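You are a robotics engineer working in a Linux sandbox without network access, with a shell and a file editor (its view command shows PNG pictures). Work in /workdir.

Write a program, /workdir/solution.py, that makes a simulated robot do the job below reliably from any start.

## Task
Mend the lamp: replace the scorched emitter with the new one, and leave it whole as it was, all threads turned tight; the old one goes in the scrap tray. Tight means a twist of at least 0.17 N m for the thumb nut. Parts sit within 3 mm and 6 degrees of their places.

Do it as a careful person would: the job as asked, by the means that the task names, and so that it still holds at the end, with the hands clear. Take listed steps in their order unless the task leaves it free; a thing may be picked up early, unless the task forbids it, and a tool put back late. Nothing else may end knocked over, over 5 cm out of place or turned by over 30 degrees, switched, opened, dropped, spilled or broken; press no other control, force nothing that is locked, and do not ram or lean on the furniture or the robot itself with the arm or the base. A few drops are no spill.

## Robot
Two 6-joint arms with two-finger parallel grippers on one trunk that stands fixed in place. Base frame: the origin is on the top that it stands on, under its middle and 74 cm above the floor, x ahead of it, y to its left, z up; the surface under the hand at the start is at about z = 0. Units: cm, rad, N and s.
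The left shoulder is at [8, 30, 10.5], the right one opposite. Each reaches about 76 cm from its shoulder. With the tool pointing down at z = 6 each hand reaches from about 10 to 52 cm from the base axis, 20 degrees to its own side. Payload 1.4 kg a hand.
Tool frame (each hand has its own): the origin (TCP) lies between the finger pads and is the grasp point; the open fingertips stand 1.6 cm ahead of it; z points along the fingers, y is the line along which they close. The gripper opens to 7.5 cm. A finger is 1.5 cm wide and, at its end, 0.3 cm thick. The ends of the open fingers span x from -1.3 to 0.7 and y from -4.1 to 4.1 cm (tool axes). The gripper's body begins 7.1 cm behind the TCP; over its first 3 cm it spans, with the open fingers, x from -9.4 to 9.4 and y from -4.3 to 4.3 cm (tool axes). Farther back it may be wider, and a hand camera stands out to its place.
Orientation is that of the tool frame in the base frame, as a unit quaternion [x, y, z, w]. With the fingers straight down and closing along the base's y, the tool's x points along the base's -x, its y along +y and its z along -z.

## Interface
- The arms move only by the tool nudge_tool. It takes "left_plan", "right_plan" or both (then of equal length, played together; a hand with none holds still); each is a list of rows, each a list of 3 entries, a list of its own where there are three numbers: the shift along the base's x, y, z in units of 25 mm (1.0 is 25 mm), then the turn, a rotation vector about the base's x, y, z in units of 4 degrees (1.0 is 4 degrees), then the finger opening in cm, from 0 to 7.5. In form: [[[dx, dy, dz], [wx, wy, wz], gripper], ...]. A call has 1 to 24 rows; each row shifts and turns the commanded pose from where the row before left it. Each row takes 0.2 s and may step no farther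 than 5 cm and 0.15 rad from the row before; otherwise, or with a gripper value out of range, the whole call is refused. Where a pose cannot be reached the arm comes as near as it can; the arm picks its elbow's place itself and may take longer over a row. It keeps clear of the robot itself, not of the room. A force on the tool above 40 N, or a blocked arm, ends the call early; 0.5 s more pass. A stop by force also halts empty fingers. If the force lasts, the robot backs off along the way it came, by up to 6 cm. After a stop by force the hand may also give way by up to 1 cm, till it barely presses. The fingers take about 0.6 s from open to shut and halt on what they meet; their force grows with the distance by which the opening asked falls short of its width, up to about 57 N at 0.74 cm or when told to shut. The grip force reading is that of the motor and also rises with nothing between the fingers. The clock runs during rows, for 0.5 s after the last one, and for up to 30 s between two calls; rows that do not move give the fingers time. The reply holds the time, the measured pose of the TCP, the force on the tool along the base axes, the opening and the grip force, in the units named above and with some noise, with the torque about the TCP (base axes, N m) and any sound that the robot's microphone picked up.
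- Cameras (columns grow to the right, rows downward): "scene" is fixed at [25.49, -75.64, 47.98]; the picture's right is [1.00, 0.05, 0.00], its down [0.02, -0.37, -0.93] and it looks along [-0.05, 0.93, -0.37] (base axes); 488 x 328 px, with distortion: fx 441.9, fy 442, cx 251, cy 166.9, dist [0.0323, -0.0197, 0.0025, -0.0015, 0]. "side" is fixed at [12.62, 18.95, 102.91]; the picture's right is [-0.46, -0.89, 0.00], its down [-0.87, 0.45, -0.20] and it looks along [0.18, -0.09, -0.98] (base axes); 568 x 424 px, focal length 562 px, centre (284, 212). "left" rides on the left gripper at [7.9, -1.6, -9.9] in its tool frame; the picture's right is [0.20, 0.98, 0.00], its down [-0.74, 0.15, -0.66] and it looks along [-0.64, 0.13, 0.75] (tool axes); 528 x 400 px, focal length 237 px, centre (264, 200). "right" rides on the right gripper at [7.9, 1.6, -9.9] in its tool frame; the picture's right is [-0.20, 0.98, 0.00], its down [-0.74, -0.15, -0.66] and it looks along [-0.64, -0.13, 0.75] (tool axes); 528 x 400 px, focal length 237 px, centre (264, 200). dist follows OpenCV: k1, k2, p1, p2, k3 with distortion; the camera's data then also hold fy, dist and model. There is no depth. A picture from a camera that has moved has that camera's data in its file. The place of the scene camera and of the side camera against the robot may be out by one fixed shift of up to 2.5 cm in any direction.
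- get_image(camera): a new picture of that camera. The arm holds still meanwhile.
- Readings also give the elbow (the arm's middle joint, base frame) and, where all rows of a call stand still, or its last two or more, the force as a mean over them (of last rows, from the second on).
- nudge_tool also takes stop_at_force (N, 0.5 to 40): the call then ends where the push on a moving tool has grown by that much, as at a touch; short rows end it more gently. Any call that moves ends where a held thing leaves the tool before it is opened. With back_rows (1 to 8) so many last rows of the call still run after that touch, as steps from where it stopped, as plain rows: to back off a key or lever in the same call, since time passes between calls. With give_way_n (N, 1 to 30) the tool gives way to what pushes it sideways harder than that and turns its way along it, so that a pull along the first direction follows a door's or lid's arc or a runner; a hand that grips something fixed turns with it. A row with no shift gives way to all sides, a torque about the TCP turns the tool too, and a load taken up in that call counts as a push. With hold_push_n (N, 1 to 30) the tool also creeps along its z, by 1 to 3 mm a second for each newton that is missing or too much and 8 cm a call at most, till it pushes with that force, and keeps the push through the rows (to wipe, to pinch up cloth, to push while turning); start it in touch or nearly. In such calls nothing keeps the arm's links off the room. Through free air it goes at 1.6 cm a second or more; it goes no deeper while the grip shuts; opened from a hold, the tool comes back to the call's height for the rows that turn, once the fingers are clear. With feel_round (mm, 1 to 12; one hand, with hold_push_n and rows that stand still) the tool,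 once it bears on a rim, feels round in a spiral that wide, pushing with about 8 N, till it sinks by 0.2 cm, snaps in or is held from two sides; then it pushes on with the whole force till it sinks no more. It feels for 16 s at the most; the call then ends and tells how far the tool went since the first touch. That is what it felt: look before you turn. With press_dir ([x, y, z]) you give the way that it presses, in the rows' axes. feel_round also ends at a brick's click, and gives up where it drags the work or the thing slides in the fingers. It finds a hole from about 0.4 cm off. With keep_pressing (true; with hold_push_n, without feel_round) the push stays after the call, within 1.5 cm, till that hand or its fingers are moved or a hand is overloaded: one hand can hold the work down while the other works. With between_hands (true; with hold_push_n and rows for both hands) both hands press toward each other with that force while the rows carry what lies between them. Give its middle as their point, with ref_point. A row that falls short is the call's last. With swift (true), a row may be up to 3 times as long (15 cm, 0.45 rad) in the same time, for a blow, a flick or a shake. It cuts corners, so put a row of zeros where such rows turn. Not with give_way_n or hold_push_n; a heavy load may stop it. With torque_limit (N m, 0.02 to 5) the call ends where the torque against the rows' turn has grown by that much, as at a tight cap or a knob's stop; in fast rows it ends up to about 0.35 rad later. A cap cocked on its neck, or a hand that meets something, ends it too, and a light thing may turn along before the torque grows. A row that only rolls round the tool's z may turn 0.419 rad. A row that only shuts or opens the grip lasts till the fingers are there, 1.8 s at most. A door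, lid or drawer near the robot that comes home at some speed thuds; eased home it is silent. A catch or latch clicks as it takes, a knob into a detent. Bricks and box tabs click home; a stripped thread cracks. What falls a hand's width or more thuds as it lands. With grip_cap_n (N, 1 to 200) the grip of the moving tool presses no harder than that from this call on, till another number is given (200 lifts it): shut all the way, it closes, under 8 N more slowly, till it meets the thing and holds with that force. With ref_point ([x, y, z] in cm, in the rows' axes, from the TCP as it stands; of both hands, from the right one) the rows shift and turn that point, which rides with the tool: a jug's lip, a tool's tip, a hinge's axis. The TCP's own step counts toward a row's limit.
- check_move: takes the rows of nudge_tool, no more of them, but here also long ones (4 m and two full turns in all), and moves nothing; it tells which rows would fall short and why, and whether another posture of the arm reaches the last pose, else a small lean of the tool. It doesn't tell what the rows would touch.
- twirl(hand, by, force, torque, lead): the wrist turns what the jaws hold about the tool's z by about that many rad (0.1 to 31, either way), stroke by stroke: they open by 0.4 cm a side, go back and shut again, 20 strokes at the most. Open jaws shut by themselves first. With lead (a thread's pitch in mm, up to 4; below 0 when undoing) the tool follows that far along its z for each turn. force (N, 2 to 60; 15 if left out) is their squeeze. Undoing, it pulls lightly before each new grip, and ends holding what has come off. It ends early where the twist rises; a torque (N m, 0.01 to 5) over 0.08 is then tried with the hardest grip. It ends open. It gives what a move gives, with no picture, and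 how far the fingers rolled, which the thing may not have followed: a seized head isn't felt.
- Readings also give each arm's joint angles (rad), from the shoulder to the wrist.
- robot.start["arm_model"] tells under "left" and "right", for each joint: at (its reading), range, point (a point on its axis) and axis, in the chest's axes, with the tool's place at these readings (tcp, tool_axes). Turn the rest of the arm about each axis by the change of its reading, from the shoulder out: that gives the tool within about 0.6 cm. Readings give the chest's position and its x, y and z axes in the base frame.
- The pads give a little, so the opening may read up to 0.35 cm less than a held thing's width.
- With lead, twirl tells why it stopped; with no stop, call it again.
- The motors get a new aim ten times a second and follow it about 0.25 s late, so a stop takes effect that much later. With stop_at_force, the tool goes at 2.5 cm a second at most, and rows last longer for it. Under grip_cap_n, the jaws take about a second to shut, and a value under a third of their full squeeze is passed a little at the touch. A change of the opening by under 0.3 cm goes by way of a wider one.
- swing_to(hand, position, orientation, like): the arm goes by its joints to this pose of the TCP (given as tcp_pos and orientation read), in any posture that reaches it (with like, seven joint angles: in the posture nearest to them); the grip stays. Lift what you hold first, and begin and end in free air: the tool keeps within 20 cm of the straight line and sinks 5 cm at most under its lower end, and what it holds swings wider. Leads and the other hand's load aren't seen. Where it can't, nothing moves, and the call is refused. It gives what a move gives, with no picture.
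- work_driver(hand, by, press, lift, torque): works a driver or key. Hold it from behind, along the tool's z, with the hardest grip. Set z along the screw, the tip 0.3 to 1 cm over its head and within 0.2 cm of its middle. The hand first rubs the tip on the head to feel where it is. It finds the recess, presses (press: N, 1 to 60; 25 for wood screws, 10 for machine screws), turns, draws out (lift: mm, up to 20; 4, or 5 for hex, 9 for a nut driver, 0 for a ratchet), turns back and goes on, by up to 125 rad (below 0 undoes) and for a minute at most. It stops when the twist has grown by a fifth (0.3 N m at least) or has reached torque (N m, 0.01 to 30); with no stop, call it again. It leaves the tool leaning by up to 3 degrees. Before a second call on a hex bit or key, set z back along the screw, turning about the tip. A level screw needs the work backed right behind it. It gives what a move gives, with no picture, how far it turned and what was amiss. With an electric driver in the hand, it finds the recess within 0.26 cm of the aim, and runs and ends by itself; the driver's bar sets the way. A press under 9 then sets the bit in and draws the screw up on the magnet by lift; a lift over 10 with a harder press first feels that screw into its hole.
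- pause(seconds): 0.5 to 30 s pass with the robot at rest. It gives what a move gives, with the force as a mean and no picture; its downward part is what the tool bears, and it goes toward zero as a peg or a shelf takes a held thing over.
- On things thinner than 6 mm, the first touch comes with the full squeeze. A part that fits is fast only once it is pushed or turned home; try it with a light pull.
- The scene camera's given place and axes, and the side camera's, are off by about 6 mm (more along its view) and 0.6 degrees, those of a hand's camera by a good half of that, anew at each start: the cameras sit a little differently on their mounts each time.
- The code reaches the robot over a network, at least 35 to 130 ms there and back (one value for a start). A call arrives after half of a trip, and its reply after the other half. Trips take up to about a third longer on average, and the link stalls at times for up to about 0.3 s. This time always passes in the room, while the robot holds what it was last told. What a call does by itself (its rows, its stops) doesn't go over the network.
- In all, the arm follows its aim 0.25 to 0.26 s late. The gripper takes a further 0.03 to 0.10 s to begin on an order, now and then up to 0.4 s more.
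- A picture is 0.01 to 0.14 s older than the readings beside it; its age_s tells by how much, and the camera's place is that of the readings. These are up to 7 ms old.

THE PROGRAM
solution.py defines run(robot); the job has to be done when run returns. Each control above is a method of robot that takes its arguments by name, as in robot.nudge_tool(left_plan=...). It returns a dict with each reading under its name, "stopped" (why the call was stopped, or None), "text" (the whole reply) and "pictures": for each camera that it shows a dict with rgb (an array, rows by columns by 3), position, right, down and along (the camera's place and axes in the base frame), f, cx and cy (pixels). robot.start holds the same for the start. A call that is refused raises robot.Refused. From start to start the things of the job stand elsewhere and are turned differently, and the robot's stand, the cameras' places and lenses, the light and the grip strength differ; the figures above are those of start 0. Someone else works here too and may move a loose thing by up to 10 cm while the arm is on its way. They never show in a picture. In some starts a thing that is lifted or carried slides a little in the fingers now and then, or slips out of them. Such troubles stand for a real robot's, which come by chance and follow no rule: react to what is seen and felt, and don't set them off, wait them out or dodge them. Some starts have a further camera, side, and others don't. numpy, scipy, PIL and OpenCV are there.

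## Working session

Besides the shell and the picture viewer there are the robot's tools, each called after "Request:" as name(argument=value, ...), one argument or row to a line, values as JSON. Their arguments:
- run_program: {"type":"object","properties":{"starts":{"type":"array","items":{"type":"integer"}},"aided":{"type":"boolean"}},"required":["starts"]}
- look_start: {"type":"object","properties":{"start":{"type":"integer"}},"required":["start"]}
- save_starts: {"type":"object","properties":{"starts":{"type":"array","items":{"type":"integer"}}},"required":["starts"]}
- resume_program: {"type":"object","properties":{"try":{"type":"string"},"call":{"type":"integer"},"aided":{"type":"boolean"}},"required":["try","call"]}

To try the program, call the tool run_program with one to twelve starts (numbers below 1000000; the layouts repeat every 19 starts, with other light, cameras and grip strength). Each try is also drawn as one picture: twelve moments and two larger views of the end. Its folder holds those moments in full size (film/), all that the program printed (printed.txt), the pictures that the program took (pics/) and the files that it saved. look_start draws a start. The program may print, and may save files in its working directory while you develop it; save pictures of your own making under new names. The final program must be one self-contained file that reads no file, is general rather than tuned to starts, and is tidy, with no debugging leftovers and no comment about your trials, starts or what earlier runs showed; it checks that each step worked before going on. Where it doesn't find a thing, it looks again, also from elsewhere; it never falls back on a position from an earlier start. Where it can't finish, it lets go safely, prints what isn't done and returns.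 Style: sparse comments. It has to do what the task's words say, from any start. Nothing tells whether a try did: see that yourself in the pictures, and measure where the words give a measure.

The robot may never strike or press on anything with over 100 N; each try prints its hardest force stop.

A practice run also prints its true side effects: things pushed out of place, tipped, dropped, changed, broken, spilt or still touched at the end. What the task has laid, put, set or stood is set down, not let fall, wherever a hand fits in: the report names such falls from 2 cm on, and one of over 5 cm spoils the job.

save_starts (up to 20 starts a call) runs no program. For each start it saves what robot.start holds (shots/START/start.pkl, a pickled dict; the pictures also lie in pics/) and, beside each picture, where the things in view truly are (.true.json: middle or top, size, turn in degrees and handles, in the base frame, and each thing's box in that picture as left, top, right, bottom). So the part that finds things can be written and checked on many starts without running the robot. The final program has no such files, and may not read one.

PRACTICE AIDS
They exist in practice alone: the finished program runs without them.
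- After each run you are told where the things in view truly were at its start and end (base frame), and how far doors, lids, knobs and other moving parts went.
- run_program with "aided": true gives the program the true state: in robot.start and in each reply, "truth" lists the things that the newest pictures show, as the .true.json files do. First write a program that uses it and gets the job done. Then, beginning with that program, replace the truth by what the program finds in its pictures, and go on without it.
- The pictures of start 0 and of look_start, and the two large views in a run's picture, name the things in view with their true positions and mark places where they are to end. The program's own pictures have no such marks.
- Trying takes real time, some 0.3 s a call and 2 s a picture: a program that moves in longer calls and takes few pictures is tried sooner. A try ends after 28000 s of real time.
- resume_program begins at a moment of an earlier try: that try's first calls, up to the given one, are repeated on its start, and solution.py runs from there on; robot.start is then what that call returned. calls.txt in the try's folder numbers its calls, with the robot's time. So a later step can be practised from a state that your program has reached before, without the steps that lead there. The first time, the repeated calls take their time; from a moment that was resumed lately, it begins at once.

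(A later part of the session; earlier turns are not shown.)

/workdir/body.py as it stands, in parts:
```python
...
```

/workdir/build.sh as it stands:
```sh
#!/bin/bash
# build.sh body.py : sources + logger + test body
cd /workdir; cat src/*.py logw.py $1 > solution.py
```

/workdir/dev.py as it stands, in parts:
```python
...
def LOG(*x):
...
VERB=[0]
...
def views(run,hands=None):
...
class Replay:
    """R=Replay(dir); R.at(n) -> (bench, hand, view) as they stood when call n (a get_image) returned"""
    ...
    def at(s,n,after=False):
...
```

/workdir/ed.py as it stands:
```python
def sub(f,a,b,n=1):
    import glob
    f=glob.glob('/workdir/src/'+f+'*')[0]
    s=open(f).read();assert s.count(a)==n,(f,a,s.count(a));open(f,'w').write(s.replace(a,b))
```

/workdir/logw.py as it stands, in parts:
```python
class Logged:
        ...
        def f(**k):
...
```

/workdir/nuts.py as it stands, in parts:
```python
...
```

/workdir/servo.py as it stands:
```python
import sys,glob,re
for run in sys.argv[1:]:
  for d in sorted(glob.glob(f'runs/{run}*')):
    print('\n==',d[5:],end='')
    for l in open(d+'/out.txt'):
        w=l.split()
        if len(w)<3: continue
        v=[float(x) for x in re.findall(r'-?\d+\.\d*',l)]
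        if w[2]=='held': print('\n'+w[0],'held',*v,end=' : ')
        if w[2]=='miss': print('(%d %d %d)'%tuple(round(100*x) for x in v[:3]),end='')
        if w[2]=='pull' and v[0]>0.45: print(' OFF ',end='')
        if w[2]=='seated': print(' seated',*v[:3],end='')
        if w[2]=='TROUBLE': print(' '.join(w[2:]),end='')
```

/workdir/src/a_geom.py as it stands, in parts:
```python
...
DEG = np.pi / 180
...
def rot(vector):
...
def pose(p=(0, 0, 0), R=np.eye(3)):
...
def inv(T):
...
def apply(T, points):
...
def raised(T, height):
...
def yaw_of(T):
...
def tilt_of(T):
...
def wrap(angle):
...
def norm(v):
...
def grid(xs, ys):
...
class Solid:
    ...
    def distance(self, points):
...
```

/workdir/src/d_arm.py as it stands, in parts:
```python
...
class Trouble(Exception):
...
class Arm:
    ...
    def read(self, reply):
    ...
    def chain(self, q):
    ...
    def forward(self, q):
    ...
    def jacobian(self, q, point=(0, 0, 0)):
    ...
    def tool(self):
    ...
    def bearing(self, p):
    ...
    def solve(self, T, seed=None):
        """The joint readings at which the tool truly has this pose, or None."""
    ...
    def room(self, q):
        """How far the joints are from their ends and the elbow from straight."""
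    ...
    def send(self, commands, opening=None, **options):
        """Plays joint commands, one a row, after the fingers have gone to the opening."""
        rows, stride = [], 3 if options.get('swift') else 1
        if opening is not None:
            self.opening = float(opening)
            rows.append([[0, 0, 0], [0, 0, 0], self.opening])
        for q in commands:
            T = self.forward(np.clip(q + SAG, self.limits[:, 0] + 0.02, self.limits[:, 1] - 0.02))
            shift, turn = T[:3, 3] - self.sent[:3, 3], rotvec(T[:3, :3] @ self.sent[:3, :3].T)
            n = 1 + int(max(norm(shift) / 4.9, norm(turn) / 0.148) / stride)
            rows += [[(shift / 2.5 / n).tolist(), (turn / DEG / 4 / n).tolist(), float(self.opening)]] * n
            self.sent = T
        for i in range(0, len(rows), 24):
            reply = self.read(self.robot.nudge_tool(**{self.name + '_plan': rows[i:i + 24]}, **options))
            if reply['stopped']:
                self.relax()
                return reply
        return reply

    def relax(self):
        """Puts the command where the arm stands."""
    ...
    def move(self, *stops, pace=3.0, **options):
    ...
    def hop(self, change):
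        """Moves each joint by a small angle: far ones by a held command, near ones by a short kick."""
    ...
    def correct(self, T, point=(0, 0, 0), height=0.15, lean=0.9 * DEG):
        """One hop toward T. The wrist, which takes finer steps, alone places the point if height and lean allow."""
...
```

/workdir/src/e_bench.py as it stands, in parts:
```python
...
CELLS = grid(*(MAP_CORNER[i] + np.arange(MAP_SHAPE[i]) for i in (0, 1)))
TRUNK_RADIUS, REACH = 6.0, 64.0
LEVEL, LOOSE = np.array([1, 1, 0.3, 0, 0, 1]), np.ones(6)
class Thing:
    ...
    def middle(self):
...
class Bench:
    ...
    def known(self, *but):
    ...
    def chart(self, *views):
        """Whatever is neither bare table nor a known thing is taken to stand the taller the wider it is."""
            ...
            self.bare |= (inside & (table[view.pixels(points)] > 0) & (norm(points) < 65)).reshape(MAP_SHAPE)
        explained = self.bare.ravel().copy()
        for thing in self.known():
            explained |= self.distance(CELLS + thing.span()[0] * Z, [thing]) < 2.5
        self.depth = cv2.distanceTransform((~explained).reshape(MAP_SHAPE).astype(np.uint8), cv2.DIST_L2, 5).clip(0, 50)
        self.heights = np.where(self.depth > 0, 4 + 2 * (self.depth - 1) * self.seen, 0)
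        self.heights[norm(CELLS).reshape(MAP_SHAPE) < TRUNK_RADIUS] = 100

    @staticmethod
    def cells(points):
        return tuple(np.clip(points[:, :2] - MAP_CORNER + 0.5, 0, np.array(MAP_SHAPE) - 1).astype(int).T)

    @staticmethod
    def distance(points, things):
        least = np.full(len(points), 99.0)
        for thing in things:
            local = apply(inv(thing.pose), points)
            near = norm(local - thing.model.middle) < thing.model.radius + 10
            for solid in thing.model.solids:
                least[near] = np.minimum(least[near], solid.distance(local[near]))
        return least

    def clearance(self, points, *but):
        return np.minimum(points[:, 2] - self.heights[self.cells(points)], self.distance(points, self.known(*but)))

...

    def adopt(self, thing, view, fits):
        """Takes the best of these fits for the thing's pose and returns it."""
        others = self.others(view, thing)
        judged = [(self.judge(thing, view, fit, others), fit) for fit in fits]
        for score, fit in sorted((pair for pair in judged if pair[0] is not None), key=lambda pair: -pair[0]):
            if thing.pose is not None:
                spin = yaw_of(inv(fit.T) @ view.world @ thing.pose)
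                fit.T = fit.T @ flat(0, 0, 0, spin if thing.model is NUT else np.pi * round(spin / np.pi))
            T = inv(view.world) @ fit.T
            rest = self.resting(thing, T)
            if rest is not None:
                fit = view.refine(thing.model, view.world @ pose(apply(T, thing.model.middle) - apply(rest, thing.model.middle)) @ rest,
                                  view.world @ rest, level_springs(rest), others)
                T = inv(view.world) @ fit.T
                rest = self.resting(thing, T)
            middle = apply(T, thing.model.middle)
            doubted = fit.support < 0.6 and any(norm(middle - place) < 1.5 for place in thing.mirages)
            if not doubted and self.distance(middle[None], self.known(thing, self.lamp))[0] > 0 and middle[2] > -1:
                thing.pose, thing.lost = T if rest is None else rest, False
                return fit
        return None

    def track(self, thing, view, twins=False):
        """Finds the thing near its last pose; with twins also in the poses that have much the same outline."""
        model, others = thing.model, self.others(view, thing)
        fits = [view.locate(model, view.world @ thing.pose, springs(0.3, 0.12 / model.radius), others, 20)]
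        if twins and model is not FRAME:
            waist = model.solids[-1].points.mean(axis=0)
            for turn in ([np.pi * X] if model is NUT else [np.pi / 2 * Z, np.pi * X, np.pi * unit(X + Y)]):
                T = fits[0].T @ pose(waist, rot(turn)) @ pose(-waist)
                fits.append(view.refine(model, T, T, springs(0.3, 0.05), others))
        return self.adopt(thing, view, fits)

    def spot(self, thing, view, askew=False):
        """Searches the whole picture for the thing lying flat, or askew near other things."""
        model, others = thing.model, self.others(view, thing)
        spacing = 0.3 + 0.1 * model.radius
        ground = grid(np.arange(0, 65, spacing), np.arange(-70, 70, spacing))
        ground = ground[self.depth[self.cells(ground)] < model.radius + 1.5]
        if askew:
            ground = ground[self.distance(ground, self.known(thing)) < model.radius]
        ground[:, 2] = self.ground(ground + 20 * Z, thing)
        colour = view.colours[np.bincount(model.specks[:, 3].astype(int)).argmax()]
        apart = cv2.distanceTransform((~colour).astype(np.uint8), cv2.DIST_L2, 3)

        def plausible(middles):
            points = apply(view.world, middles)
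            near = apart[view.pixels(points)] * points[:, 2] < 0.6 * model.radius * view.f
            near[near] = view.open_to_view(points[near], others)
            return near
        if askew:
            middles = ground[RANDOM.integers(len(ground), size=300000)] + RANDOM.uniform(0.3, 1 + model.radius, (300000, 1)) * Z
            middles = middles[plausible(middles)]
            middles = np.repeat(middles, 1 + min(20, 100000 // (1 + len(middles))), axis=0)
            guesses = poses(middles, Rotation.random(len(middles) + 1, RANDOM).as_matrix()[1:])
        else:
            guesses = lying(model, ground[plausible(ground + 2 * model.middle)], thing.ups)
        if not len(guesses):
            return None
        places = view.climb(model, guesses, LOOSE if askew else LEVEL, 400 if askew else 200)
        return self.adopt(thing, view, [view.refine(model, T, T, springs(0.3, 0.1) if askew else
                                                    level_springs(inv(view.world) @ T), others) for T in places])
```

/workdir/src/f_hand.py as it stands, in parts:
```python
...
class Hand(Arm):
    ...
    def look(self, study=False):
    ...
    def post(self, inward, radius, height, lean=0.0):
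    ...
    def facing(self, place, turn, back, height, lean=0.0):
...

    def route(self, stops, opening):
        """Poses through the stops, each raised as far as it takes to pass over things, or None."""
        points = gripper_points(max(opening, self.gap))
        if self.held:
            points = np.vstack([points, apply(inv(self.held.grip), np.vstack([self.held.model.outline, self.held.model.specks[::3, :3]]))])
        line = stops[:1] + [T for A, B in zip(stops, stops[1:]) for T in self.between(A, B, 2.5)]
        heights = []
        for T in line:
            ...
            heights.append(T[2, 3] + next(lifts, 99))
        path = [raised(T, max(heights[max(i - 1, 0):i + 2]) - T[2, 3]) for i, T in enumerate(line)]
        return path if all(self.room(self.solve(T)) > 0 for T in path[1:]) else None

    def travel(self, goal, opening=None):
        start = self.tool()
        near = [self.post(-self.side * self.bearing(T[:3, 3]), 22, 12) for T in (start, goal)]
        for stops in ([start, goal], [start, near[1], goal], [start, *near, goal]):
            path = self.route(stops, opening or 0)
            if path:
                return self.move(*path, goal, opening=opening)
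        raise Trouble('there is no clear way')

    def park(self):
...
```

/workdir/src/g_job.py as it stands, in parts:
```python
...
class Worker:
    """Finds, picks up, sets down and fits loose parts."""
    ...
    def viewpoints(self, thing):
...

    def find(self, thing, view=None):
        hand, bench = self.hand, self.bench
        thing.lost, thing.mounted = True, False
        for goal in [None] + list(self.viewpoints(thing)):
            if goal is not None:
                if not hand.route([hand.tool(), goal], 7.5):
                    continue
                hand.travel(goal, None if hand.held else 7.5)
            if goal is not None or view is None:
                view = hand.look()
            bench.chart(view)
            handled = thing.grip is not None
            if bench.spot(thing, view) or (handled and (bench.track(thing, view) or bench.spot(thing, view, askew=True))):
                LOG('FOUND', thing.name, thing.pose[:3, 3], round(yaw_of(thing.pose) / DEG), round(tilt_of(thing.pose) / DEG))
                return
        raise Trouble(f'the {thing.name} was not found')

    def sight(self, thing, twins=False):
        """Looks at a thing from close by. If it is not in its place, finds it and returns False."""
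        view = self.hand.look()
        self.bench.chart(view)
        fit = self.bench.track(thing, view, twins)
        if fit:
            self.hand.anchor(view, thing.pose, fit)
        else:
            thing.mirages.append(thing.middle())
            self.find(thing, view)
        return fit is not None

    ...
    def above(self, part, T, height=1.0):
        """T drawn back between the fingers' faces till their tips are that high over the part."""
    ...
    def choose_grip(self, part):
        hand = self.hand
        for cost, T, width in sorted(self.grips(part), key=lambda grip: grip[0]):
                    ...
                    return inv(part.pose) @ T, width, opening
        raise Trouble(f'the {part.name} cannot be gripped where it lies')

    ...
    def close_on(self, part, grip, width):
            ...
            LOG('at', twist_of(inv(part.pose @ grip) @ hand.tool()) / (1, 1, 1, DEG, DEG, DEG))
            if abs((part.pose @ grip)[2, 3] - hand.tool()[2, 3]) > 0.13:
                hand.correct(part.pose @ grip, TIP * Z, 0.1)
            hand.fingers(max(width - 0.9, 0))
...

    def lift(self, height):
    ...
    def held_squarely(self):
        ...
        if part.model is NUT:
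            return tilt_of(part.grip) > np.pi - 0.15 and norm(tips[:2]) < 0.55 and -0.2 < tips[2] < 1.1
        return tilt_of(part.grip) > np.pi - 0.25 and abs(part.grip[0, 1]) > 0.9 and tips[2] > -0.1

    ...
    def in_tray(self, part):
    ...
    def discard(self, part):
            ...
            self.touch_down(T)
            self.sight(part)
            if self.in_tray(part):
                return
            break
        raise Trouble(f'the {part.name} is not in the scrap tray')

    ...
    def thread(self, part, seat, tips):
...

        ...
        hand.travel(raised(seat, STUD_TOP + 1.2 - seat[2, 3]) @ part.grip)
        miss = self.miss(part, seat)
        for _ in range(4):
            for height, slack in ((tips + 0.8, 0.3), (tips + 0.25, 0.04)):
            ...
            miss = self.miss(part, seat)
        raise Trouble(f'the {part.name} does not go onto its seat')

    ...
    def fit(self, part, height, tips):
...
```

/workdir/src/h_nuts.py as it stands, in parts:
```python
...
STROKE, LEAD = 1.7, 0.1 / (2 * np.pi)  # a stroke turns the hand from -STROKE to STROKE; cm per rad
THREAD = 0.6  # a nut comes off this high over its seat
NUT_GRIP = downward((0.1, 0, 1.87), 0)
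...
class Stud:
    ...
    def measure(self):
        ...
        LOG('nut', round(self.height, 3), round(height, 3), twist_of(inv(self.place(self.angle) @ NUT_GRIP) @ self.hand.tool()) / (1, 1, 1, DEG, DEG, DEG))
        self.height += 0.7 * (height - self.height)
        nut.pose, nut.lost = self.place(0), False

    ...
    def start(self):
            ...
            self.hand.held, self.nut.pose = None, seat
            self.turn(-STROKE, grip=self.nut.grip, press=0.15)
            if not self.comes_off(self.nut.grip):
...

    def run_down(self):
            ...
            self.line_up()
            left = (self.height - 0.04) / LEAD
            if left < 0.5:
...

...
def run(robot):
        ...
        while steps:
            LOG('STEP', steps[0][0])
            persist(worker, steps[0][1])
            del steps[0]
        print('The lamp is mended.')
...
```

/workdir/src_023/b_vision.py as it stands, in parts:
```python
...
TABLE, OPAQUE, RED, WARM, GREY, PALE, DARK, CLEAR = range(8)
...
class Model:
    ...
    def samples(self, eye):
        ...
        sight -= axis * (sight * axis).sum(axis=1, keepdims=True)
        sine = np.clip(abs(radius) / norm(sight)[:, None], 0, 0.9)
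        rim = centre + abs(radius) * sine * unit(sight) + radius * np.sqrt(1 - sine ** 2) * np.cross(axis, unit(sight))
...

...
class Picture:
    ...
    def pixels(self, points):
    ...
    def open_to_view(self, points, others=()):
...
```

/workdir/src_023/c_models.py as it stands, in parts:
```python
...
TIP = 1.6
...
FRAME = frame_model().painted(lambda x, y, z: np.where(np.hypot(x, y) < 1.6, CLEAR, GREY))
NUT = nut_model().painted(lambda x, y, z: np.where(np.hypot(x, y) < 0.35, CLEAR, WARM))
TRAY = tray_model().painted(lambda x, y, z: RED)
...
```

View /workdir/pics/o.png

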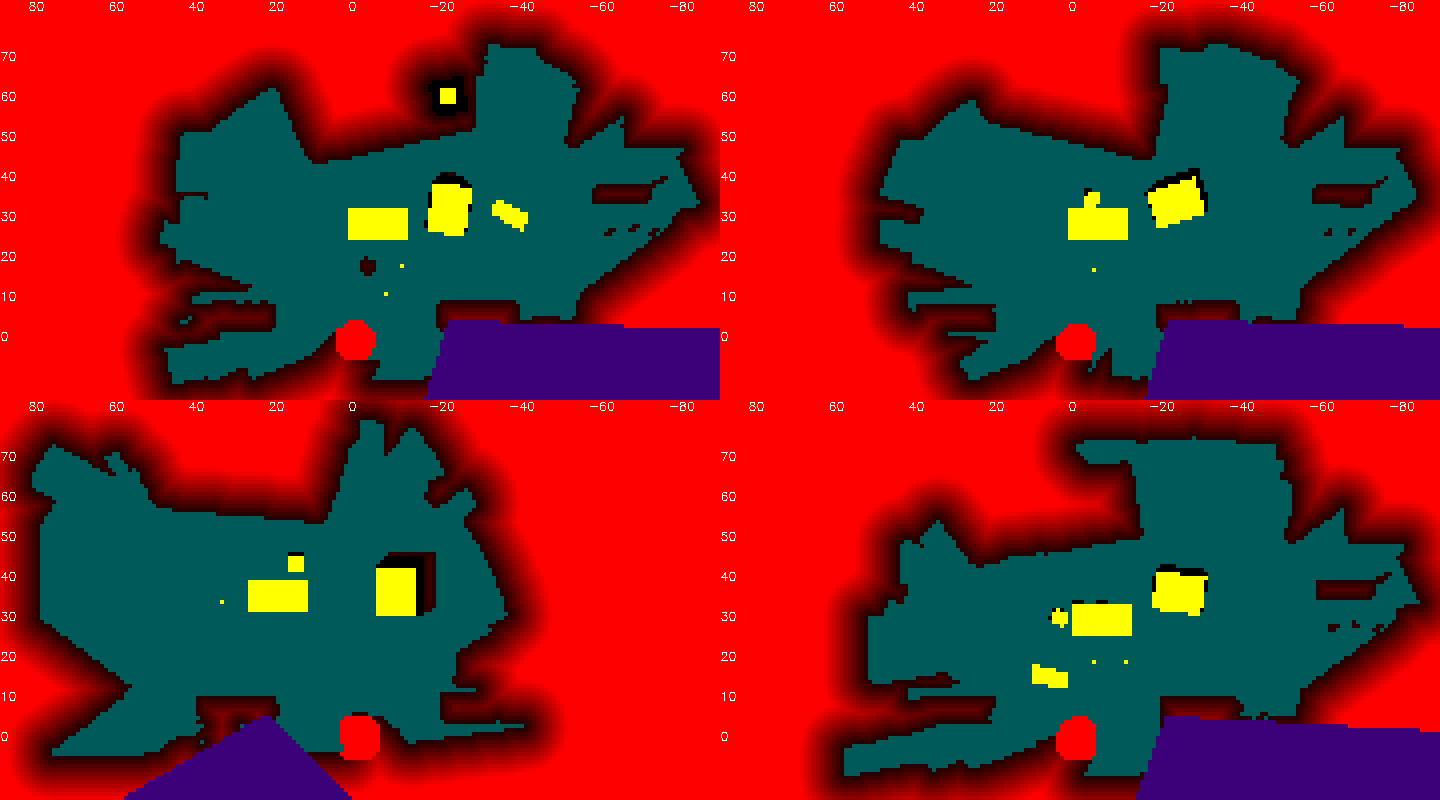

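```bash
cd /workdir && python3 - <<'E'
from ed import sub
sub('d_arm',"""            rows += [[(shift / 2.5 / n).tolist(), (turn / DEG / 4 / n).tolist(), float(self.opening)]] * n
            self.sent = T
""","""            # The robot keeps its command to a tenth of a millimetre.
            shift = (shift / n).round(2)
            rows += [[(shift / 2.5).tolist(), (turn / DEG / 4 / n).tolist(), float(self.opening)]] * n
            self.sent = pose(self.sent[:3, 3] + n * shift, T[:3, :3])
""")
sub('b_vision',"abs(radius) / norm(sight)[:, None], 0, 0.9)","abs(radius) / (norm(sight)[:, None] + 1e-9), 0, 0.9)")
# route
sub('f_hand',"""        path = [raised(T, max(heights[max(i - 1, 0):i + 2]) - T[2, 3]) for i, T in enumerate(line)]
        return path if all(self.room(self.solve(T)) > 0 for T in path[1:]) else None
""","""        path = [self.eased(raised(T, max(heights[max(i - 1, 0):i + 2]) - T[2, 3])) for i, T in enumerate(line)]
        return None if any(T is None for T in path) else path

    def way_to(self, goal, opening):
        start = self.tool()
        near = [self.post(-self.side * self.bearing(T[:3, 3]), 22, 12) for T in (start, goal)]
        routes = (self.route(stops, opening) for stops in ([start, goal], [start, near[1], goal], [start, *near, goal]))
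        return next(filter(None, routes), None)
""")
sub('f_hand',"""        start = self.tool()
        near = [self.post(-self.side * self.bearing(T[:3, 3]), 22, 12) for T in (start, goal)]
        for stops in ([start, goal], [start, near[1], goal], [start, *near, goal]):
            path = self.route(stops, opening or 0)
            if path:
                return self.move(*path, goal, opening=opening)
        raise Trouble('there is no clear way')
""","""        path = self.way_to(goal, opening or 0)
        if not path:
            raise Trouble('there is no clear way')
        self.move(*path, goal, opening=opening)

    def look_from(self, goal):
        \"\"\"A view from the goal or from as near above it as is free, or None.\"\"\"
        opening = None if self.held else 7.5
        path = self.way_to(goal, opening or 0)
        if not path:
            return None
        self.move(*path, opening=opening)
        return self.look()
""")
sub('f_hand',"""    def route(self, stops, opening):""","""    def eased(self, T):
        \"\"\"T leant outward as far as the wrist's range calls for, or None.\"\"\"
        axis = rot(self.bearing(T[:3, 3]) * Z) @ -Y
        leant = (pose(T[:3, 3], rot(lean * axis) @ T[:3, :3]) for lean in np.arange(0, 0.31, 0.05))
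        return next((S for S in leant if self.room(self.solve(S)) > 0.02), None)

    def route(self, stops, opening):""")
# bench
sub('e_bench',"""            if not doubted and self.distance(middle[None], self.known(thing, self.lamp))[0] > 0 and middle[2] > -1:
""","""            alone = thing is self.tray or self.distance(middle[None], self.known(thing))[0] > -0.3 * (thing.model is NUT)
            if not doubted and alone and middle[2] > -1 and self.amid_table(thing, view, T, others):
""")
sub('e_bench',"""    def adopt(self, thing, view, fits):""","""    @staticmethod
    def amid_table(thing, view, T, others):
        \"\"\"Whether bare table shows round the thing, as it doesn't round a printed one.\"\"\"
        ring = [rot(k * np.pi / 12 * Z) @ X * (thing.model.radius + 1.2) for k in range(24)]
        points = apply(view.world, apply(T, thing.model.middle) * (1, 1, 0) + ring)
        points = points[view.open_to_view(points, others + [(thing.model, view.world @ T)])]
        return view.colours[TABLE][view.pixels(points)].sum() >= 0.5 * len(points) - 2

    def adopt(self, thing, view, fits):""")
sub('e_bench',"""        ground = grid(np.arange(0, 65, spacing), np.arange(-70, 70, spacing))
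""","""        ground = grid(np.arange(0, 56, spacing), np.arange(-66, 66, spacing))
""")
sub('e_bench',"TRUNK_RADIUS, REACH = 6.0, 64.0","TRUNK_RADIUS = 6.0")
# find
s=open('src/g_job.py').read()
i=s.index('    def find(self');j=s.index('    def sight(self')
s=s[:i]+'''    def find(self, thing, view=None):
        hand, bench = self.hand, self.bench
        thing.lost, thing.mounted, fell = True, False, thing.grip is not None
        for view in filter(None, itertools.chain([view or hand.look()], map(hand.look_from, list(self.viewpoints(thing))))):
            bench.chart(view)
            if (bench.spot(thing, view) or (fell and bench.spot(thing, view, askew=True))) and self.confirm(thing):
                LOG('FOUND', thing.name, thing.pose[:3, 3], round(yaw_of(thing.pose) / DEG), round(tilt_of(thing.pose) / DEG))
                return
        thing.mirages = []
        raise Trouble(f'the {thing.name} was not found')

    def confirm(self, thing):
        """Looks whether a thing just spotted shows in the same place from another side."""
        hand, place = self.hand, thing.middle()
        seen_from = wrap(np.arctan2(*(place - apply(hand.tool(), inv(hand.mount)[:3, 3]))[1::-1]) - hand.bearing(place))
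        turns = [turn for turn in (0, -0.9, 0.9, -1.7, 1.7) if abs(turn - seen_from) > 0.6]
        for view in filter(None, (hand.look_from(hand.facing(place, turn, 2, place[2] + 5)) for turn in turns[:3])):
            before = thing.pose
            self.bench.chart(view)
            if self.bench.track(thing, view, twins=True) and norm(thing.middle() - place) < 1.5:
                return True
            thing.pose = before
        thing.lost = True
        thing.mirages.append(place)
        return False

'''+s[j:]
i=s.index("        miss = self.miss(part, seat)\n        for _ in range(4):");j=s.index("        raise Trouble(f'the {part.name} does not go onto")
s=s[:i]+'''        slack = 0.045
        for _ in range(50):
            miss = self.miss(part, seat)
            off, over = norm(miss[:2]) + 0.7 * part.model.radius * abs(miss[5]), miss[2] - tips
            if part.model is NUT and over < 0.03 and off < 0.09:
                return seat
            if part.model is not NUT and over < -0.12 and off < 0.25:
                hand.move(raised(hand.tool(), -miss[2] - 0.3), pace=0.4)
                if self.miss(part, seat)[2] < 0.3:
                    return seat
                self.lift(tips + 0.5)
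            elif over < 0.4 and off < slack + 0.03 * (over < 0.1) and norm(miss[3:5]) < 2.5 * DEG:
                # The shoulder alone lowers the hand with the least swerve.
                hand.hop(-(max(over, 0.15) + 0.3) / hand.jacobian(hand.q)[1][2, 1] * np.eye(6)[1])
                slack = 0.045
            elif over < 0.06:
                self.lift(0.35 - over)
            else:
                height = 0.25 if off < 0.3 or over < 0.5 else 0.6
                goal = raised(seat, tips + height) @ part.grip
                if over > height + 0.35:
                    hand.move(goal, pace=max(0.2, over / 5))
                else:
                    hand.correct(goal, inv(part.grip)[:3, 3], 0.12, 1.5 * DEG)
                slack = min(slack + 0.003, 0.09)
'''+s[j:]
open('src/g_job.py','w').write(s)
sub('e_bench',"        if twins and model is not FRAME:","        if twins and model not in (FRAME, TRAY):")
sub('g_job',"""        raise Trouble(f'the {part.name} cannot be gripped where it lies')""","""        part.lost = True
        raise Trouble(f'the {part.name} cannot be gripped where it lies')""")
sub('g_job',"""            if abs((part.pose @ grip)[2, 3] - hand.tool()[2, 3]) > 0.13:
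""","""            miss = apply(inv(hand.tool()) @ part.pose @ grip, TIP * Z) - TIP * Z
            if (abs(miss) > (0.2, 0.35, 0.13)).any():
""")
sub('g_job',"""            self.sight(part)
            if self.in_tray(part):
                return""","""            self.sight(part)
            if self.in_tray(part):
                part.grip = None
                return""")
sub('g_job',"np.pi - 0.15 and norm(tips[:2]) < 0.55","np.pi - 0.12 and norm(tips[:2]) < 0.6")
# nuts
sub('h_nuts',"THREAD = 0.6 ","THREAD = 0.61 ")
sub('h_nuts',"        self.height += 0.7 * (height - self.height)\n","        if abs(height - self.height) > 0.18:\n            self.height = height\n")
sub('h_nuts',"press=0.15)","press=0.3)")
sub('h_nuts',"left = (self.height - 0.04) / LEAD","left = (self.height - 0.025) / LEAD")
sub('h_nuts',"""            LOG('STEP', steps[0][0])
""","""            LOG('STEP', steps[0][0])
            hand.relax()
""")
E
cat > y10.py <<'E'
from dev import *
from summ import truth
VERB[0]=0
for run in ('024_start100','024_start111','024_start112','024_start116'):
    R=Replay(run);first=next(int(l.split()[0]) for l in open(f'runs/{run}/out.txt') if 'STEP' in l)
    b,h,v=R.at(min(s for s in R.shots if s>first));ub,mount=h.usual_bias,h.mount;V=[]
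    for n in R.shots:
        if n<=first and R.L[n][1]['camera']==h.name: V.append(R.at(n)[2]);V[-1].world=mount@inv(h.forward(V[-1].q+ub))
    b,h,v=R.at(min(s for s in R.shots if s>first));print(run)
    for v in V:
        b.new.lost=True;b.new.pose=None;b.chart();f=b.spot(b.new,v);print('  ',f and (b.new.pose[:3,3].round(1),round(f.support,2)),end='')
    print()
R=Replay('024_start116');b,h,v=R.at(161,True);w=Worker(h);g,wd,op=w.choose_grip(b.new);print(len(h.way_to(w.above(b.new,b.new.pose@g),op)))
R=Replay('024_start111');b,h,v=R.at(650);VERB[0]=1;print(b.track(b.tray,v),b.track(b.old,v))
E
python3 y10.py | sed 's/array//g;s/np.float64//g'
```

```text
024_start100
   None   (([17.7, -2.7, -0. ]), (0.76))   (([18. , -2.5, -0. ]), (0.81))   (([17.9, -2.6, -0. ]), (0.81))   (([17.8, -2.5, -0. ]), (0.85))   (([18.6, -3.5,  1.2]), (0.6))   (([17.9, -2.6, -0. ]), (0.76))   (([17.7, -2.5, -0. ]), (0.74))   (([18.1, -2.1, -0. ]), (0.43))   None   None
024_start111
   None   None   None   (([34.9, -3.2, -0. ]), (0.76))   None   (([35. , -3.3, -0. ]), (0.73))   (([34.9, -3.5, -0. ]), (0.64))   None   None   None   (([34.5, -3.5, -0. ]), (0.8))
024_start112
   None   (([33.9, 24.1,  8.4]), (0.6))   None   (([43.7, 15.8, -0. ]), (0.65))   (([43.5, 16. , -0. ]), (0.6))   (([43.7, 15.5, -0. ]), (0.71))   None   None   None   None   (([43.4, 15.6, -0. ]), (0.6))
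024_start116
   None   (([29.8,  4.5, -0. ]), (0.65))   (([30.2,  4.8, -0. ]), (0.7))   (([30.2,  4.5, -0. ]), (0.82))   None   (([30.3,  4.3, -0. ]), (0.74))   None   (([29.9,  4.4, -0. ]), (0.43))   None   None   None
14
judge scrap tray True 0.79 0.98 0.91 65 [ 33.781 -24.748  -0.186] 1
judge scorched emitter True 0.57 0.78 0.96 45 [ 34.401 -24.694   0.27 ] 0
<dev.Fit object at 0x7f5ae8466f20> <dev.Fit object at 0x7f5ae8466040>
```

```bash
cd /workdir && python3 - <<'E'
from ed import sub
sub('g_job',"""            if not any(bench.spot(thing, view) for view in views[::-1]):
                self.find(thing)
""","""            spotted = [(bench.spot(thing, view), thing.pose) for view in views]
            spotted = [(fit.score, T) for fit, T in spotted if fit and T[2, 3] < 0.5]
            if spotted:
                thing.pose = max(spotted, key=lambda pair: pair[0])[1]
            else:
                self.find(thing)
""")
sub('e_bench',"ground[plausible(ground + 2 * model.middle)], thing.ups)","ground[plausible(ground + 2 * model.middle)], [Z] if thing.grip is None else thing.ups)")
E
./build.sh /dev/null; python3 -c "import solution"
```

```text
(no output)
```

Request:
run_program(
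  starts=[100,108,116,117],
)

```text
start 100: the program ran to its end; ended at 428 s after 214 calls; force stops 0; side effects: none; picture: runs/025_start100/film.png
truly, at the start (base frame, cm): new emitter middle [18.1, -2.8, 0.6], turned 142.0 degrees; window frame middle [28.8, -5.5, 6.7], turned -90.0 degrees; thumb nut middle [28.8, -2.1, 7.9], turned -90.0 degrees; thumb nut middle [28.8, -8.9, 7.9], turned -90.0 degrees; scorched emitter middle [28.8, -5.5, 5.6], turned -90.0 degrees; lamp scrap top [32.8, -22.8, 0.4], turned -99.0 degrees; scrap tray middle [32.8, -22.8, 1.5], turned -99.0 degrees; leaflet middle [57.0, -7.2, 13.3], turned -77.0 degrees; dosing tip middle [35.8, -60.3, 2.6], turned -90.0 degrees; check valve middle [25.8, -59.5, 1.5], turned -90.0 degrees; dosing tip middle [35.8, -64.5, 2.6], turned -90.0 degrees; tip board middle [35.8, -64.5, 0.9], turned -90.0 degrees; check valve middle [26.4, -64.5, 1.5], turned -90.0 degrees; check valve middle [25.8, -69.5, 1.5], turned -90.0 degrees
truly, at the end (base frame, cm): new emitter middle [28.8, -5.5, 5.6], turned -90.0 degrees; window frame middle [33.4, -35.2, 0.5], turned -114.0 degrees; thumb nut middle [14.3, -10.3, 0.8], turned 19.0 degrees; thumb nut middle [20.1, -11.2, 0.8], turned 65.0 degrees; scorched emitter middle [32.7, -22.8, 1.0], turned -87.0 degrees; lamp scrap top [32.8, -22.8, 0.4], turned -99.0 degrees; leaflet middle [57.0, -7.2, 13.3], turned -77.0 degrees; scrap tray middle [32.8, -22.8, 1.5], turned -99.0 degrees; dosing tip middle [35.8, -60.3, 2.6], turned -90.0 degrees
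Stopped: 10.59 is not a number from 0 to 7.5. Not done: put the window frame back, screw on the first thumb nut, screw on the second thumb nut, tighten the thumb nuts, check the lamp, check the scrap tray.
The hand is not clear: 10.59 is not a number from 0 to 7.5.

start 108: the program ran to its end; ended at 1242 s after 909 calls; force stops 0; side effects: none; picture: runs/025_start108/film.png
truly, at the start (base frame, cm): new emitter middle [39.5, 4.0, 0.6], turned 105.0 degrees; window frame middle [33.8, 19.5, 6.7], turned -90.0 degrees; thumb nut middle [33.8, 22.9, 7.9], turned -90.0 degrees; thumb nut middle [33.8, 16.1, 7.9], turned -90.0 degrees; scorched emitter middle [33.8, 19.5, 5.6], turned -90.0 degrees; lamp scrap top [34.8, -9.5, 0.4], turned -90.0 degrees; dosing tip middle [40.8, -35.3, 2.6], turned -90.0 degrees; dosing tip middle [40.8, -39.5, 2.6], turned -90.0 degrees; check valve middle [30.8, -34.5, 1.5], turned -90.0 degrees; leaflet middle [55.8, 28.7, 13.3], turned -89.0 degrees; tip board middle [40.8, -39.5, 0.9], turned -90.0 degrees; check valve middle [31.4, -39.5, 1.5], turned -90.0 degrees; dosing tip middle [40.8, -43.7, 2.6], turned -90.0 degrees; check valve middle [30.8, -44.5, 1.5], turned -90.0 degrees; scrap tray middle [34.8, -9.5, 1.5], turned -90.0 degrees; leaflet middle [62.7, -62.5, 13.3], turned -90.0 degrees
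truly, at the end (base frame, cm): new emitter middle [33.8, 19.5, 5.6], turned 90.0 degrees; window frame middle [33.8, 19.5, 6.7], turned -90.0 degrees; thumb nut middle [33.8, 22.9, 7.9], turned -143.0 degrees; thumb nut middle [33.8, 16.1, 7.9], turned -163.0 degrees; scorched emitter middle [34.8, -9.2, 1.0], turned -78.0 degrees; lamp scrap top [34.8, -9.4, 0.4], turned -90.0 degrees; check valve middle [31.4, -39.5, 1.5], turned -90.0 degrees; check valve middle [30.8, -34.5, 1.5], turned -90.0 degrees; check valve middle [30.8, -44.5, 1.5], turned -90.0 degrees; dosing tip middle [40.8, -39.5, 2.6], turned -90.0 degrees; dosing tip middle [40.8, -35.3, 2.6], turned -90.0 degrees; dosing tip middle [40.8, -43.7, 2.6], turned -90.0 degrees; tip board middle [40.8, -39.5, 0.9], turned -90.0 degrees; leaflet middle [55.8, 28.7, 13.3], turned -89.0 degrees; scrap tray middle [34.8, -9.4, 1.5], turned -90.0 degrees; leaflet middle [62.7, -62.5, 13.3], turned -90.0 degrees
Stopped: a pose is out of reach. Not done: check the scrap tray.

start 116: the program ran to its end; ended at 945 s after 504 calls; force stops 0; side effects: none; picture: runs/025_start116/film.png
truly, at the start (base frame, cm): new emitter middle [29.1, 5.1, 0.6], turned 160.0 degrees; window frame middle [28.8, -5.5, 6.7], turned -90.0 degrees; thumb nut middle [28.8, -2.1, 7.9], turned -90.0 degrees; thumb nut middle [28.8, -8.9, 7.9], turned -90.0 degrees; scorched emitter middle [28.8, -5.5, 5.6], turned -90.0 degrees; lamp scrap top [35.4, -24.6, 0.4], turned -7.0 degrees; scrap tray middle [35.4, -24.6, 1.5], turned -7.0 degrees; leaflet middle [54.6, 6.9, 13.3], turned -79.0 degrees; dosing tip middle [35.8, -60.3, 2.6], turned -90.0 degrees; tip board middle [35.8, -64.5, 0.9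], turned -90.0 degrees; check valve middle [25.8, -69.5, 1.5], turned -90.0 degrees
truly, at the end (base frame, cm): new emitter middle [28.8, -5.5, 5.6], turned -90.0 degrees; window frame middle [28.8, -5.4, 6.7], turned -89.0 degrees; thumb nut middle [28.8, -2.1, 7.9], turned 96.0 degrees; thumb nut middle [28.8, -8.9, 7.9], turned 83.0 degrees; scorched emitter middle [35.4, -24.7, 1.0], turned -93.0 degrees; lamp scrap top [35.4, -24.6, 0.4], turned -7.0 degrees; scrap tray middle [35.4, -24.6, 1.5], turned -7.0 degrees; check valve middle [25.8, -59.5, 1.5], turned -90.0 degrees; dosing tip middle [35.8, -60.3, 2.6], turned -90.0 degrees; check valve middle [26.4, -64.5, 1.5], turned -90.0 degrees; tip board middle [35.8, -64.5, 0.9], turned -90.0 degrees; check valve middle [25.8, -69.5, 1.5], turned -90.0 degrees; leaflet middle [54.6, 6.9, 13.3], turned -79.0 degrees
The lamp is mended.

start 117: the program ran to its end; ended at 850 s after 487 calls; force stops 0; side effects: none; picture: runs/025_start117/film.png
truly, at the start (base frame, cm): new emitter middle [13.8, -13.4, 0.6], turned 50.0 degrees; window frame middle [28.8, -5.5, 6.7], turned -90.0 degrees; thumb nut middle [28.8, -2.1, 7.9], turned -90.0 degrees; thumb nut middle [28.8, -8.9, 7.9], turned -90.0 degrees; scorched emitter middle [28.8, -5.5, 5.6], turned -90.0 degrees; lamp scrap top [36.3, -19.2, 0.4], turned 24.0 degrees; scrap tray middle [36.3, -19.2, 1.5], turned 24.0 degrees; leaflet middle [59.7, -5.3, 13.3], turned -94.0 degrees; dosing tip middle [35.8, -60.3, 2.6], turned -90.0 degrees; check valve middle [25.8, -59.5, 1.5], turned -90.0 degrees; dosing tip middle [35.8, -64.5, 2.6], turned -90.0 degrees; tip board middle [35.8, -64.5, 0.9], turned -90.0 degrees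; check valve middle [26.4, -64.5, 1.5], turned -90.0 degrees; dosing tip middle [35.8, -68.7, 2.6], turned -90.0 degrees; check valve middle [25.8, -69.5, 1.5], turned -90.0 degrees
truly, at the end (base frame, cm): new emitter middle [28.8, -5.5, 5.6], turned 90.0 degrees; window frame middle [28.8, -5.4, 6.7], turned -89.0 degrees; thumb nut middle [28.8, -2.1, 7.9], turned 64.0 degrees; thumb nut middle [28.8, -8.9, 7.9], turned 161.0 degrees; scorched emitter middle [36.3, -19.2, 1.0], turned -109.0 degrees; check valve middle [25.8, -59.5, 1.5], turned -90.0 degrees; dosing tip middle [35.8, -60.3, 2.6], turned -90.0 degrees; scrap tray middle [36.3, -19.2, 1.5], turned 24.0 degrees; check valve middle [26.4, -64.5, 1.5], turned -90.0 degrees; dosing tip middle [35.8, -64.5, 2.6], turned -90.0 degrees; tip board middle [35.8, -64.5, 0.9], turned -90.0 degrees; check valve middle [25.8, -69.5, 1.5], turned -90.0 degrees; dosing tip middle [35.8, -68.7, 2.6], turned -90.0 degrees
The lamp is mended.
```

```bash
cd /workdir; cat > ev.sh <<'E'
#!/bin/bash
for d in runs/$1*; do echo "== $d"; awk '$3=="STEP"{printf "[%s %s %s %s] ",$1,$4,$6,$7} $3=="TROUBLE"||$3=="FOUND"||$3=="SAYS"{printf "\n   %s\n",substr($0,1,120)} /Error/{print}' $d/out.txt | grep -v '^$' | uniq -f2 | head -${2:-24}; done
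E
chmod +x ev.sh; ./ev.sh 025; python3 nuts.py 025 | grep -v "take off"; python3 servo.py 025 | cut -c1-330; sed -n '/STEP put the window/,$p' runs/025_start100/out.txt | cut -c1-100 | head
```

```text
== runs/025_start100
[24 take the first] [76 take the second] [134 lift the window] [147 put scorched emitter] [164 fit new emitter] [193 put window frame] 
   202 400 SAYS ['stopped in row 10 (right hand): the held thing left the tool; the commanded pose is now the measured one'
   203 401 TROUBLE the window frame slipped out
   212 424 FOUND window frame [ 50.13 -21.68   2.19] 111 90
== runs/025_start108
[27 take the first] [80 take the second] [134 lift the window] [149 put scorched emitter] 
   166 363 FOUND scorched emitter [36.42 -9.21  1.6 ] 13 180
[166 fit new emitter] [198 put window frame] [223 screw the first] 
   334 524 TROUBLE the thumb nut does not go onto its seat
   350 538 TROUBLE the thumb nut slid in the fingers
[490 screw the second] 
   590 840 TROUBLE the thumb nut slid in the fingers
   763 1007 TROUBLE the thumb nut does not go onto its seat
[815 tighten thumb nuts] [894 check lamp ] [899 check scrap tray] 
   900 1229 TROUBLE a pose is out of reach
== runs/025_start116
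[24 take the first] [74 take the second] [131 lift the window] [146 put scorched emitter] [161 fit new emitter] [193 put window frame] [227 screw the first] [289 screw the second] 
   296 568 FOUND thumb nut [29.39 -2.64  7.81] 141 0
   300 579 FOUND thumb nut [29.57 -2.68  7.81] 118 0
   309 601 FOUND thumb nut [29.59 -2.25  7.81] 124 0
   318 626 FOUND thumb nut [29.54 -2.26  7.81] 101 0
   334 659 FOUND thumb nut [30.16 -2.9   7.81] 87 0
   347 691 FOUND thumb nut [17.33 -2.83  0.  ] 79 0
[410 tighten thumb nuts] [494 check lamp ] [499 check scrap tray] 
== runs/025_start117
[24 take the first] [77 take the second] [131 lift the window] [145 put scorched emitter] [162 fit new emitter] [185 put window frame] [210 screw the first] 
   215 414 FOUND thumb nut [20.81  5.34  0.  ] 119 0
[269 screw the second] [384 tighten thumb nuts] [477 check lamp ] [482 check scrap tray] 
025_start100
025_start108
   screw on the first thu 39.5 - - 64 58 53 46 42 37 30 26 20 15 10 [1.36, 0.05]
   screw on the second th 39.8 - - - 64 58 54 47 42 37 30 25 20 14 7 [1.23, 1.19, 0.08]
025_start116
   screw on the first thu 35.8 - 55 49 43 38 33 26 20 14 8 4 [0.08]
   screw on the second th 36.6 - 47 43 41 36 28 23 18 15 8 3 [0.09]
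025_start117
   screw on the first thu 36.1 - 55 49 43 38 34 29 26 20 15 10 [0.0]
   screw on the second th 39.5 - - - 57 50 46 35 34 27 22 22 16 7 4 [1.15, 1.1, 0.16]

== 025_start100 OFF  OFF 
174 held 0.0 -0.12 0.3 0.7 : (2 -17 373)(-9 -33 66)(-9 -34 66)(-6 -30 68)(6 -13 74)(1 -2 77)(2 -5 23)(0 -6 8) seated -0.0 -0.06 0.06
201 held -0.01 0.08 0.17 0.5 : TROUBLE the window frame slipped out
== 025_start108 OFF  OFF 
175 held -0.02 0.17 0.12 2.3 : (-10 18 403)(-8 10 61)(-11 10 78)(-9 -6 77)(-4 -7 77)(-4 -6 78)(-3 -7 77)(-1 0 79)(-4 2 17)(-2 -2 3) seated 0.02 0.03 0.06
206 held 0.01 -0.11 0.24 0.6 : (-16 18 271)(-17 3 182)(-10 -1 184)(-2 -5 184)(0 -1 184)(-5 2 136)(-6 3 7) seated -0.06 -0.0 0.01
233 held 0.13 -0.26 0.03 1.6 : (16 -6 131)(4 -6 36)(3 -4 38)(-5 10 14)(-15 5 55)(-12 6 38)(3 -11 30)(-1 -1 33)(-6 14 19)(-2 6 20)(-2 5 25)(-3 7 27)(-3 7 28)(-3 6 27)(-3 5 26)(-3 6 14)(-3 6 15)(-4 6 14)(-5 6 14)(-6 6 15)(-8 9 35)(7 12 32)(-27 -12 28)(-2 10 31)(-3 9 31)(-3 8 31)(-3 8 31)(-2 5 30)(-3 7 15)(-3 5 28)(-3 6 30)(-3 5 29
336 held 0.2 -0.4 0.02 5.8 : (23 0 118)(-3 -11 35)(5 5 39)(5 -2 38)(4 -1 40)(-4 11 10)(-5 9 32)TROUBLE the thumb nut slid in the fingers
352 held 0.23 -0.41 0.03 7.3 : 
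365 held -0.13 -0.14 -0.05 1.5 : (7 -16 125)(-4 -1 37)(7 5 12) OFF 
374 held -0.16 -0.17 -0.03 4.4 : (8 -22 126)(8 4 28)(5 3 26)(5 4 27)(4 2 25)(11 10 14)(13 8 35)(30 -4 19)(4 16 49)(-33 -15 34)(3 10 42)(-11 -7 39)(2 3 41)(14 13 19)(5 6 34)(-9 -3 32)(2 4 36)TROUBLE the thumb nut slid in the fingers
410 held -0.23 -0.26 -0.07 6.8 : (12 -19 141)(-13 0 36)(-2 4 39)(14 15 19)(-17 3 27)(17 16 31)TROUBLE the thumb nut slid in the fingers
424 held -0.27 -0.31 -0.02 10.0 : 
439 held -0.13 0.07 0.18 1.5 : (-11 -24 137)(-7 -9 28)(-3 1 26)(4 -3 6)
500 held 0.02 -0.23 0.1 1.2 : (12 -3 145)(1 -21 17)(-3 10 22)(-6 -5 29)(-3 -5 29)(-3 9 8)(-7 10 39)(7 2 43)(0 -6 37)(0 -9 34)(-1 -2 38)(-3 16 13)(-5 25 32)(-2 9 33)(0 7 32)(0 7 32)(0 8 32)(1 5 30)(-2 10 14)(0 7 34)(1 -7 33)(1 1 32)(-1 12 12)(0 12 20)(-2 5 22)(0 11 33)(3 -4 32)(-3 15 14)(-6 20 43)(-4 0 44)(-4 18 15)(-1 14 22)(2 2
592 held 0.04 -0.49 0.05 8.5 : 
605 held -0.23 -0.1 0.14 1.3 : (5 -22 90)(-18 -1 35)(-7 4 34)(-3 -1 35)(10 6 11)(8 15 42)(6 4 26)(4 4 23)(3 4 22)(7 4 13)(8 4 17)(6 0 39)(-4 -4 40)(-3 -4 41)(3 2 9) OFF 
638 held -0.37 -0.17 0.04 4.3 : (-12 -14 125)(4 6 44)(-4 -2 42)(4 3 4) OFF 
649 held -0.39 -0.17 0.07 7.2 : 
662 held -0.01 0.03 0.12 0.5 : (-17 -9 113)(33 10 21)(10 -8 33)(5 -6 30)(4 -4 30)(4 -5 30)(6 -6 32)(5 -6 31)(7 -7 34)(7 -6 33)(4 -4 29)(6 -7 8)(4 -10 22)(-5 2 37)(-6 2 36)(5 -9 18)(5 -12 24)(20 -19 39)(4 -14 35)(5 -13 37)(6 -15 41)(7 -14 39)(7 -15 41)(7 -15 41)(7 -15 40)(4 -9 33)(4 -9 35)(5 -9 34)(3 -8 32)(7 -14 18)(8 -15 38)(3 
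765 held -0.12 0.25 0.06 5.3 : (-17 -1 121)(2 12 35)(-3 -23 41)(0 2 37)(3 -2 -1) seated -0.01 0.03 -0.03TROUBLE a pose is out of reachTROUBLE a pose is out of reachTROUBLE a pose is out of reachTROUBLE a pose is out of reachTROUBLE a pose is out of reachTROUBLE a pose is out of reachTROUBLE a pose is out of reachTROUBLE a pose i
== 025_start116 OFF  OFF 
172 held 0.01 -0.5 0.39 0.5 : (-3 -8 375)(4 -35 73)(1 -14 79)(3 -13 79)(0 -9 80)(-2 -8 81)(1 -4 82)(3 -6 31)(4 1 17) seated -0.0 -0.0 0.04
202 held -0.0 -0.01 0.28 0.7 : (-4 -2 271)(2 6 172)(3 9 172)(-2 7 178)(-6 -14 165)(-5 -12 169)(-7 -11 189)(-1 -5 185)(-1 -5 186)(-3 -6 153)(-1 -3 8) seated -0.01 -0.03 0.06
239 held 0.15 -0.25 0.18 1.7 : (17 1 142)(-6 -17 44)(-10 -12 45)(20 7 43)(0 1 45)(2 4 -2)
359 held -0.06 -0.0 0.16 1.4 : (12 17 126)(6 6 19)(6 6 20)(1 10 23)(-5 0 25)(-3 6 -4) seated 0.02 0.09 -0.01
== 025_start117 OFF  OFF 
170 held 0.01 -0.06 0.17 0.3 : (2 -3 399)(-8 -14 85)(-6 -12 83)(-1 -5 85)(2 -1 39)(2 -2 3) seated 0.02 0.0 0.04
195 held -0.01 0.04 0.25 0.5 : (-27 21 279)(5 14 237)(4 4 193)(0 2 191)(-1 -1 147)(-4 0 3) seated -0.06 -0.01 0.05
225 held 0.07 -0.08 0.3 1.2 : (9 3 112)(0 -9 37)(4 -2 38)(-1 6 2)
290 held 0.03 0.02 0.55 1.9 : (-2 -5 132)(-18 -9 44)(0 7 46)(-1 0 43)(8 2 2) OFF 
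303 held -0.05 -0.05 0.51 4.0 : (1 -17 128)(-11 4 37)(-8 1 35)(-4 -4 37)(7 -3 -1) OFF 
316 held -0.07 -0.06 0.47 8.1 : 
331 held -0.2 0.09 0.27 1.4 : (-13 -10 134)(-6 9 49)(11 5 30)(1 6 27)(2 4 30)(-4 -7 -4) seated 0.03 0.09 -0.01
193 387 STEP put the window frame back
194 388 grip window frame 0.02 1.4 [ 30.92 -37.95   1.8 ] 1.04 0.0
196 392 judge window frame True 0.8 0.95 1.0 89 [ 30.8  -38.06  -0.17] 1
198 394 judge window frame True 0.77 0.93 1.0 84 [ 30.87 -38.01  -0.08] 1
198 394 at [ 0.02 -0.1   0.06  0.36 -0.29 -0.07]
199 396 closed 4.34 4.38
201 397 judge window frame True 0.76 0.94 0.92 68 [ 30.74 -38.     1.19] 1
201 397 held [-0.01  0.08  0.17] 0.5
202 400 SAYS ['stopped in row 10 (right hand): the held thing left the tool; the commanded pose is n
203 401 TROUBLE the window frame slipped out
```

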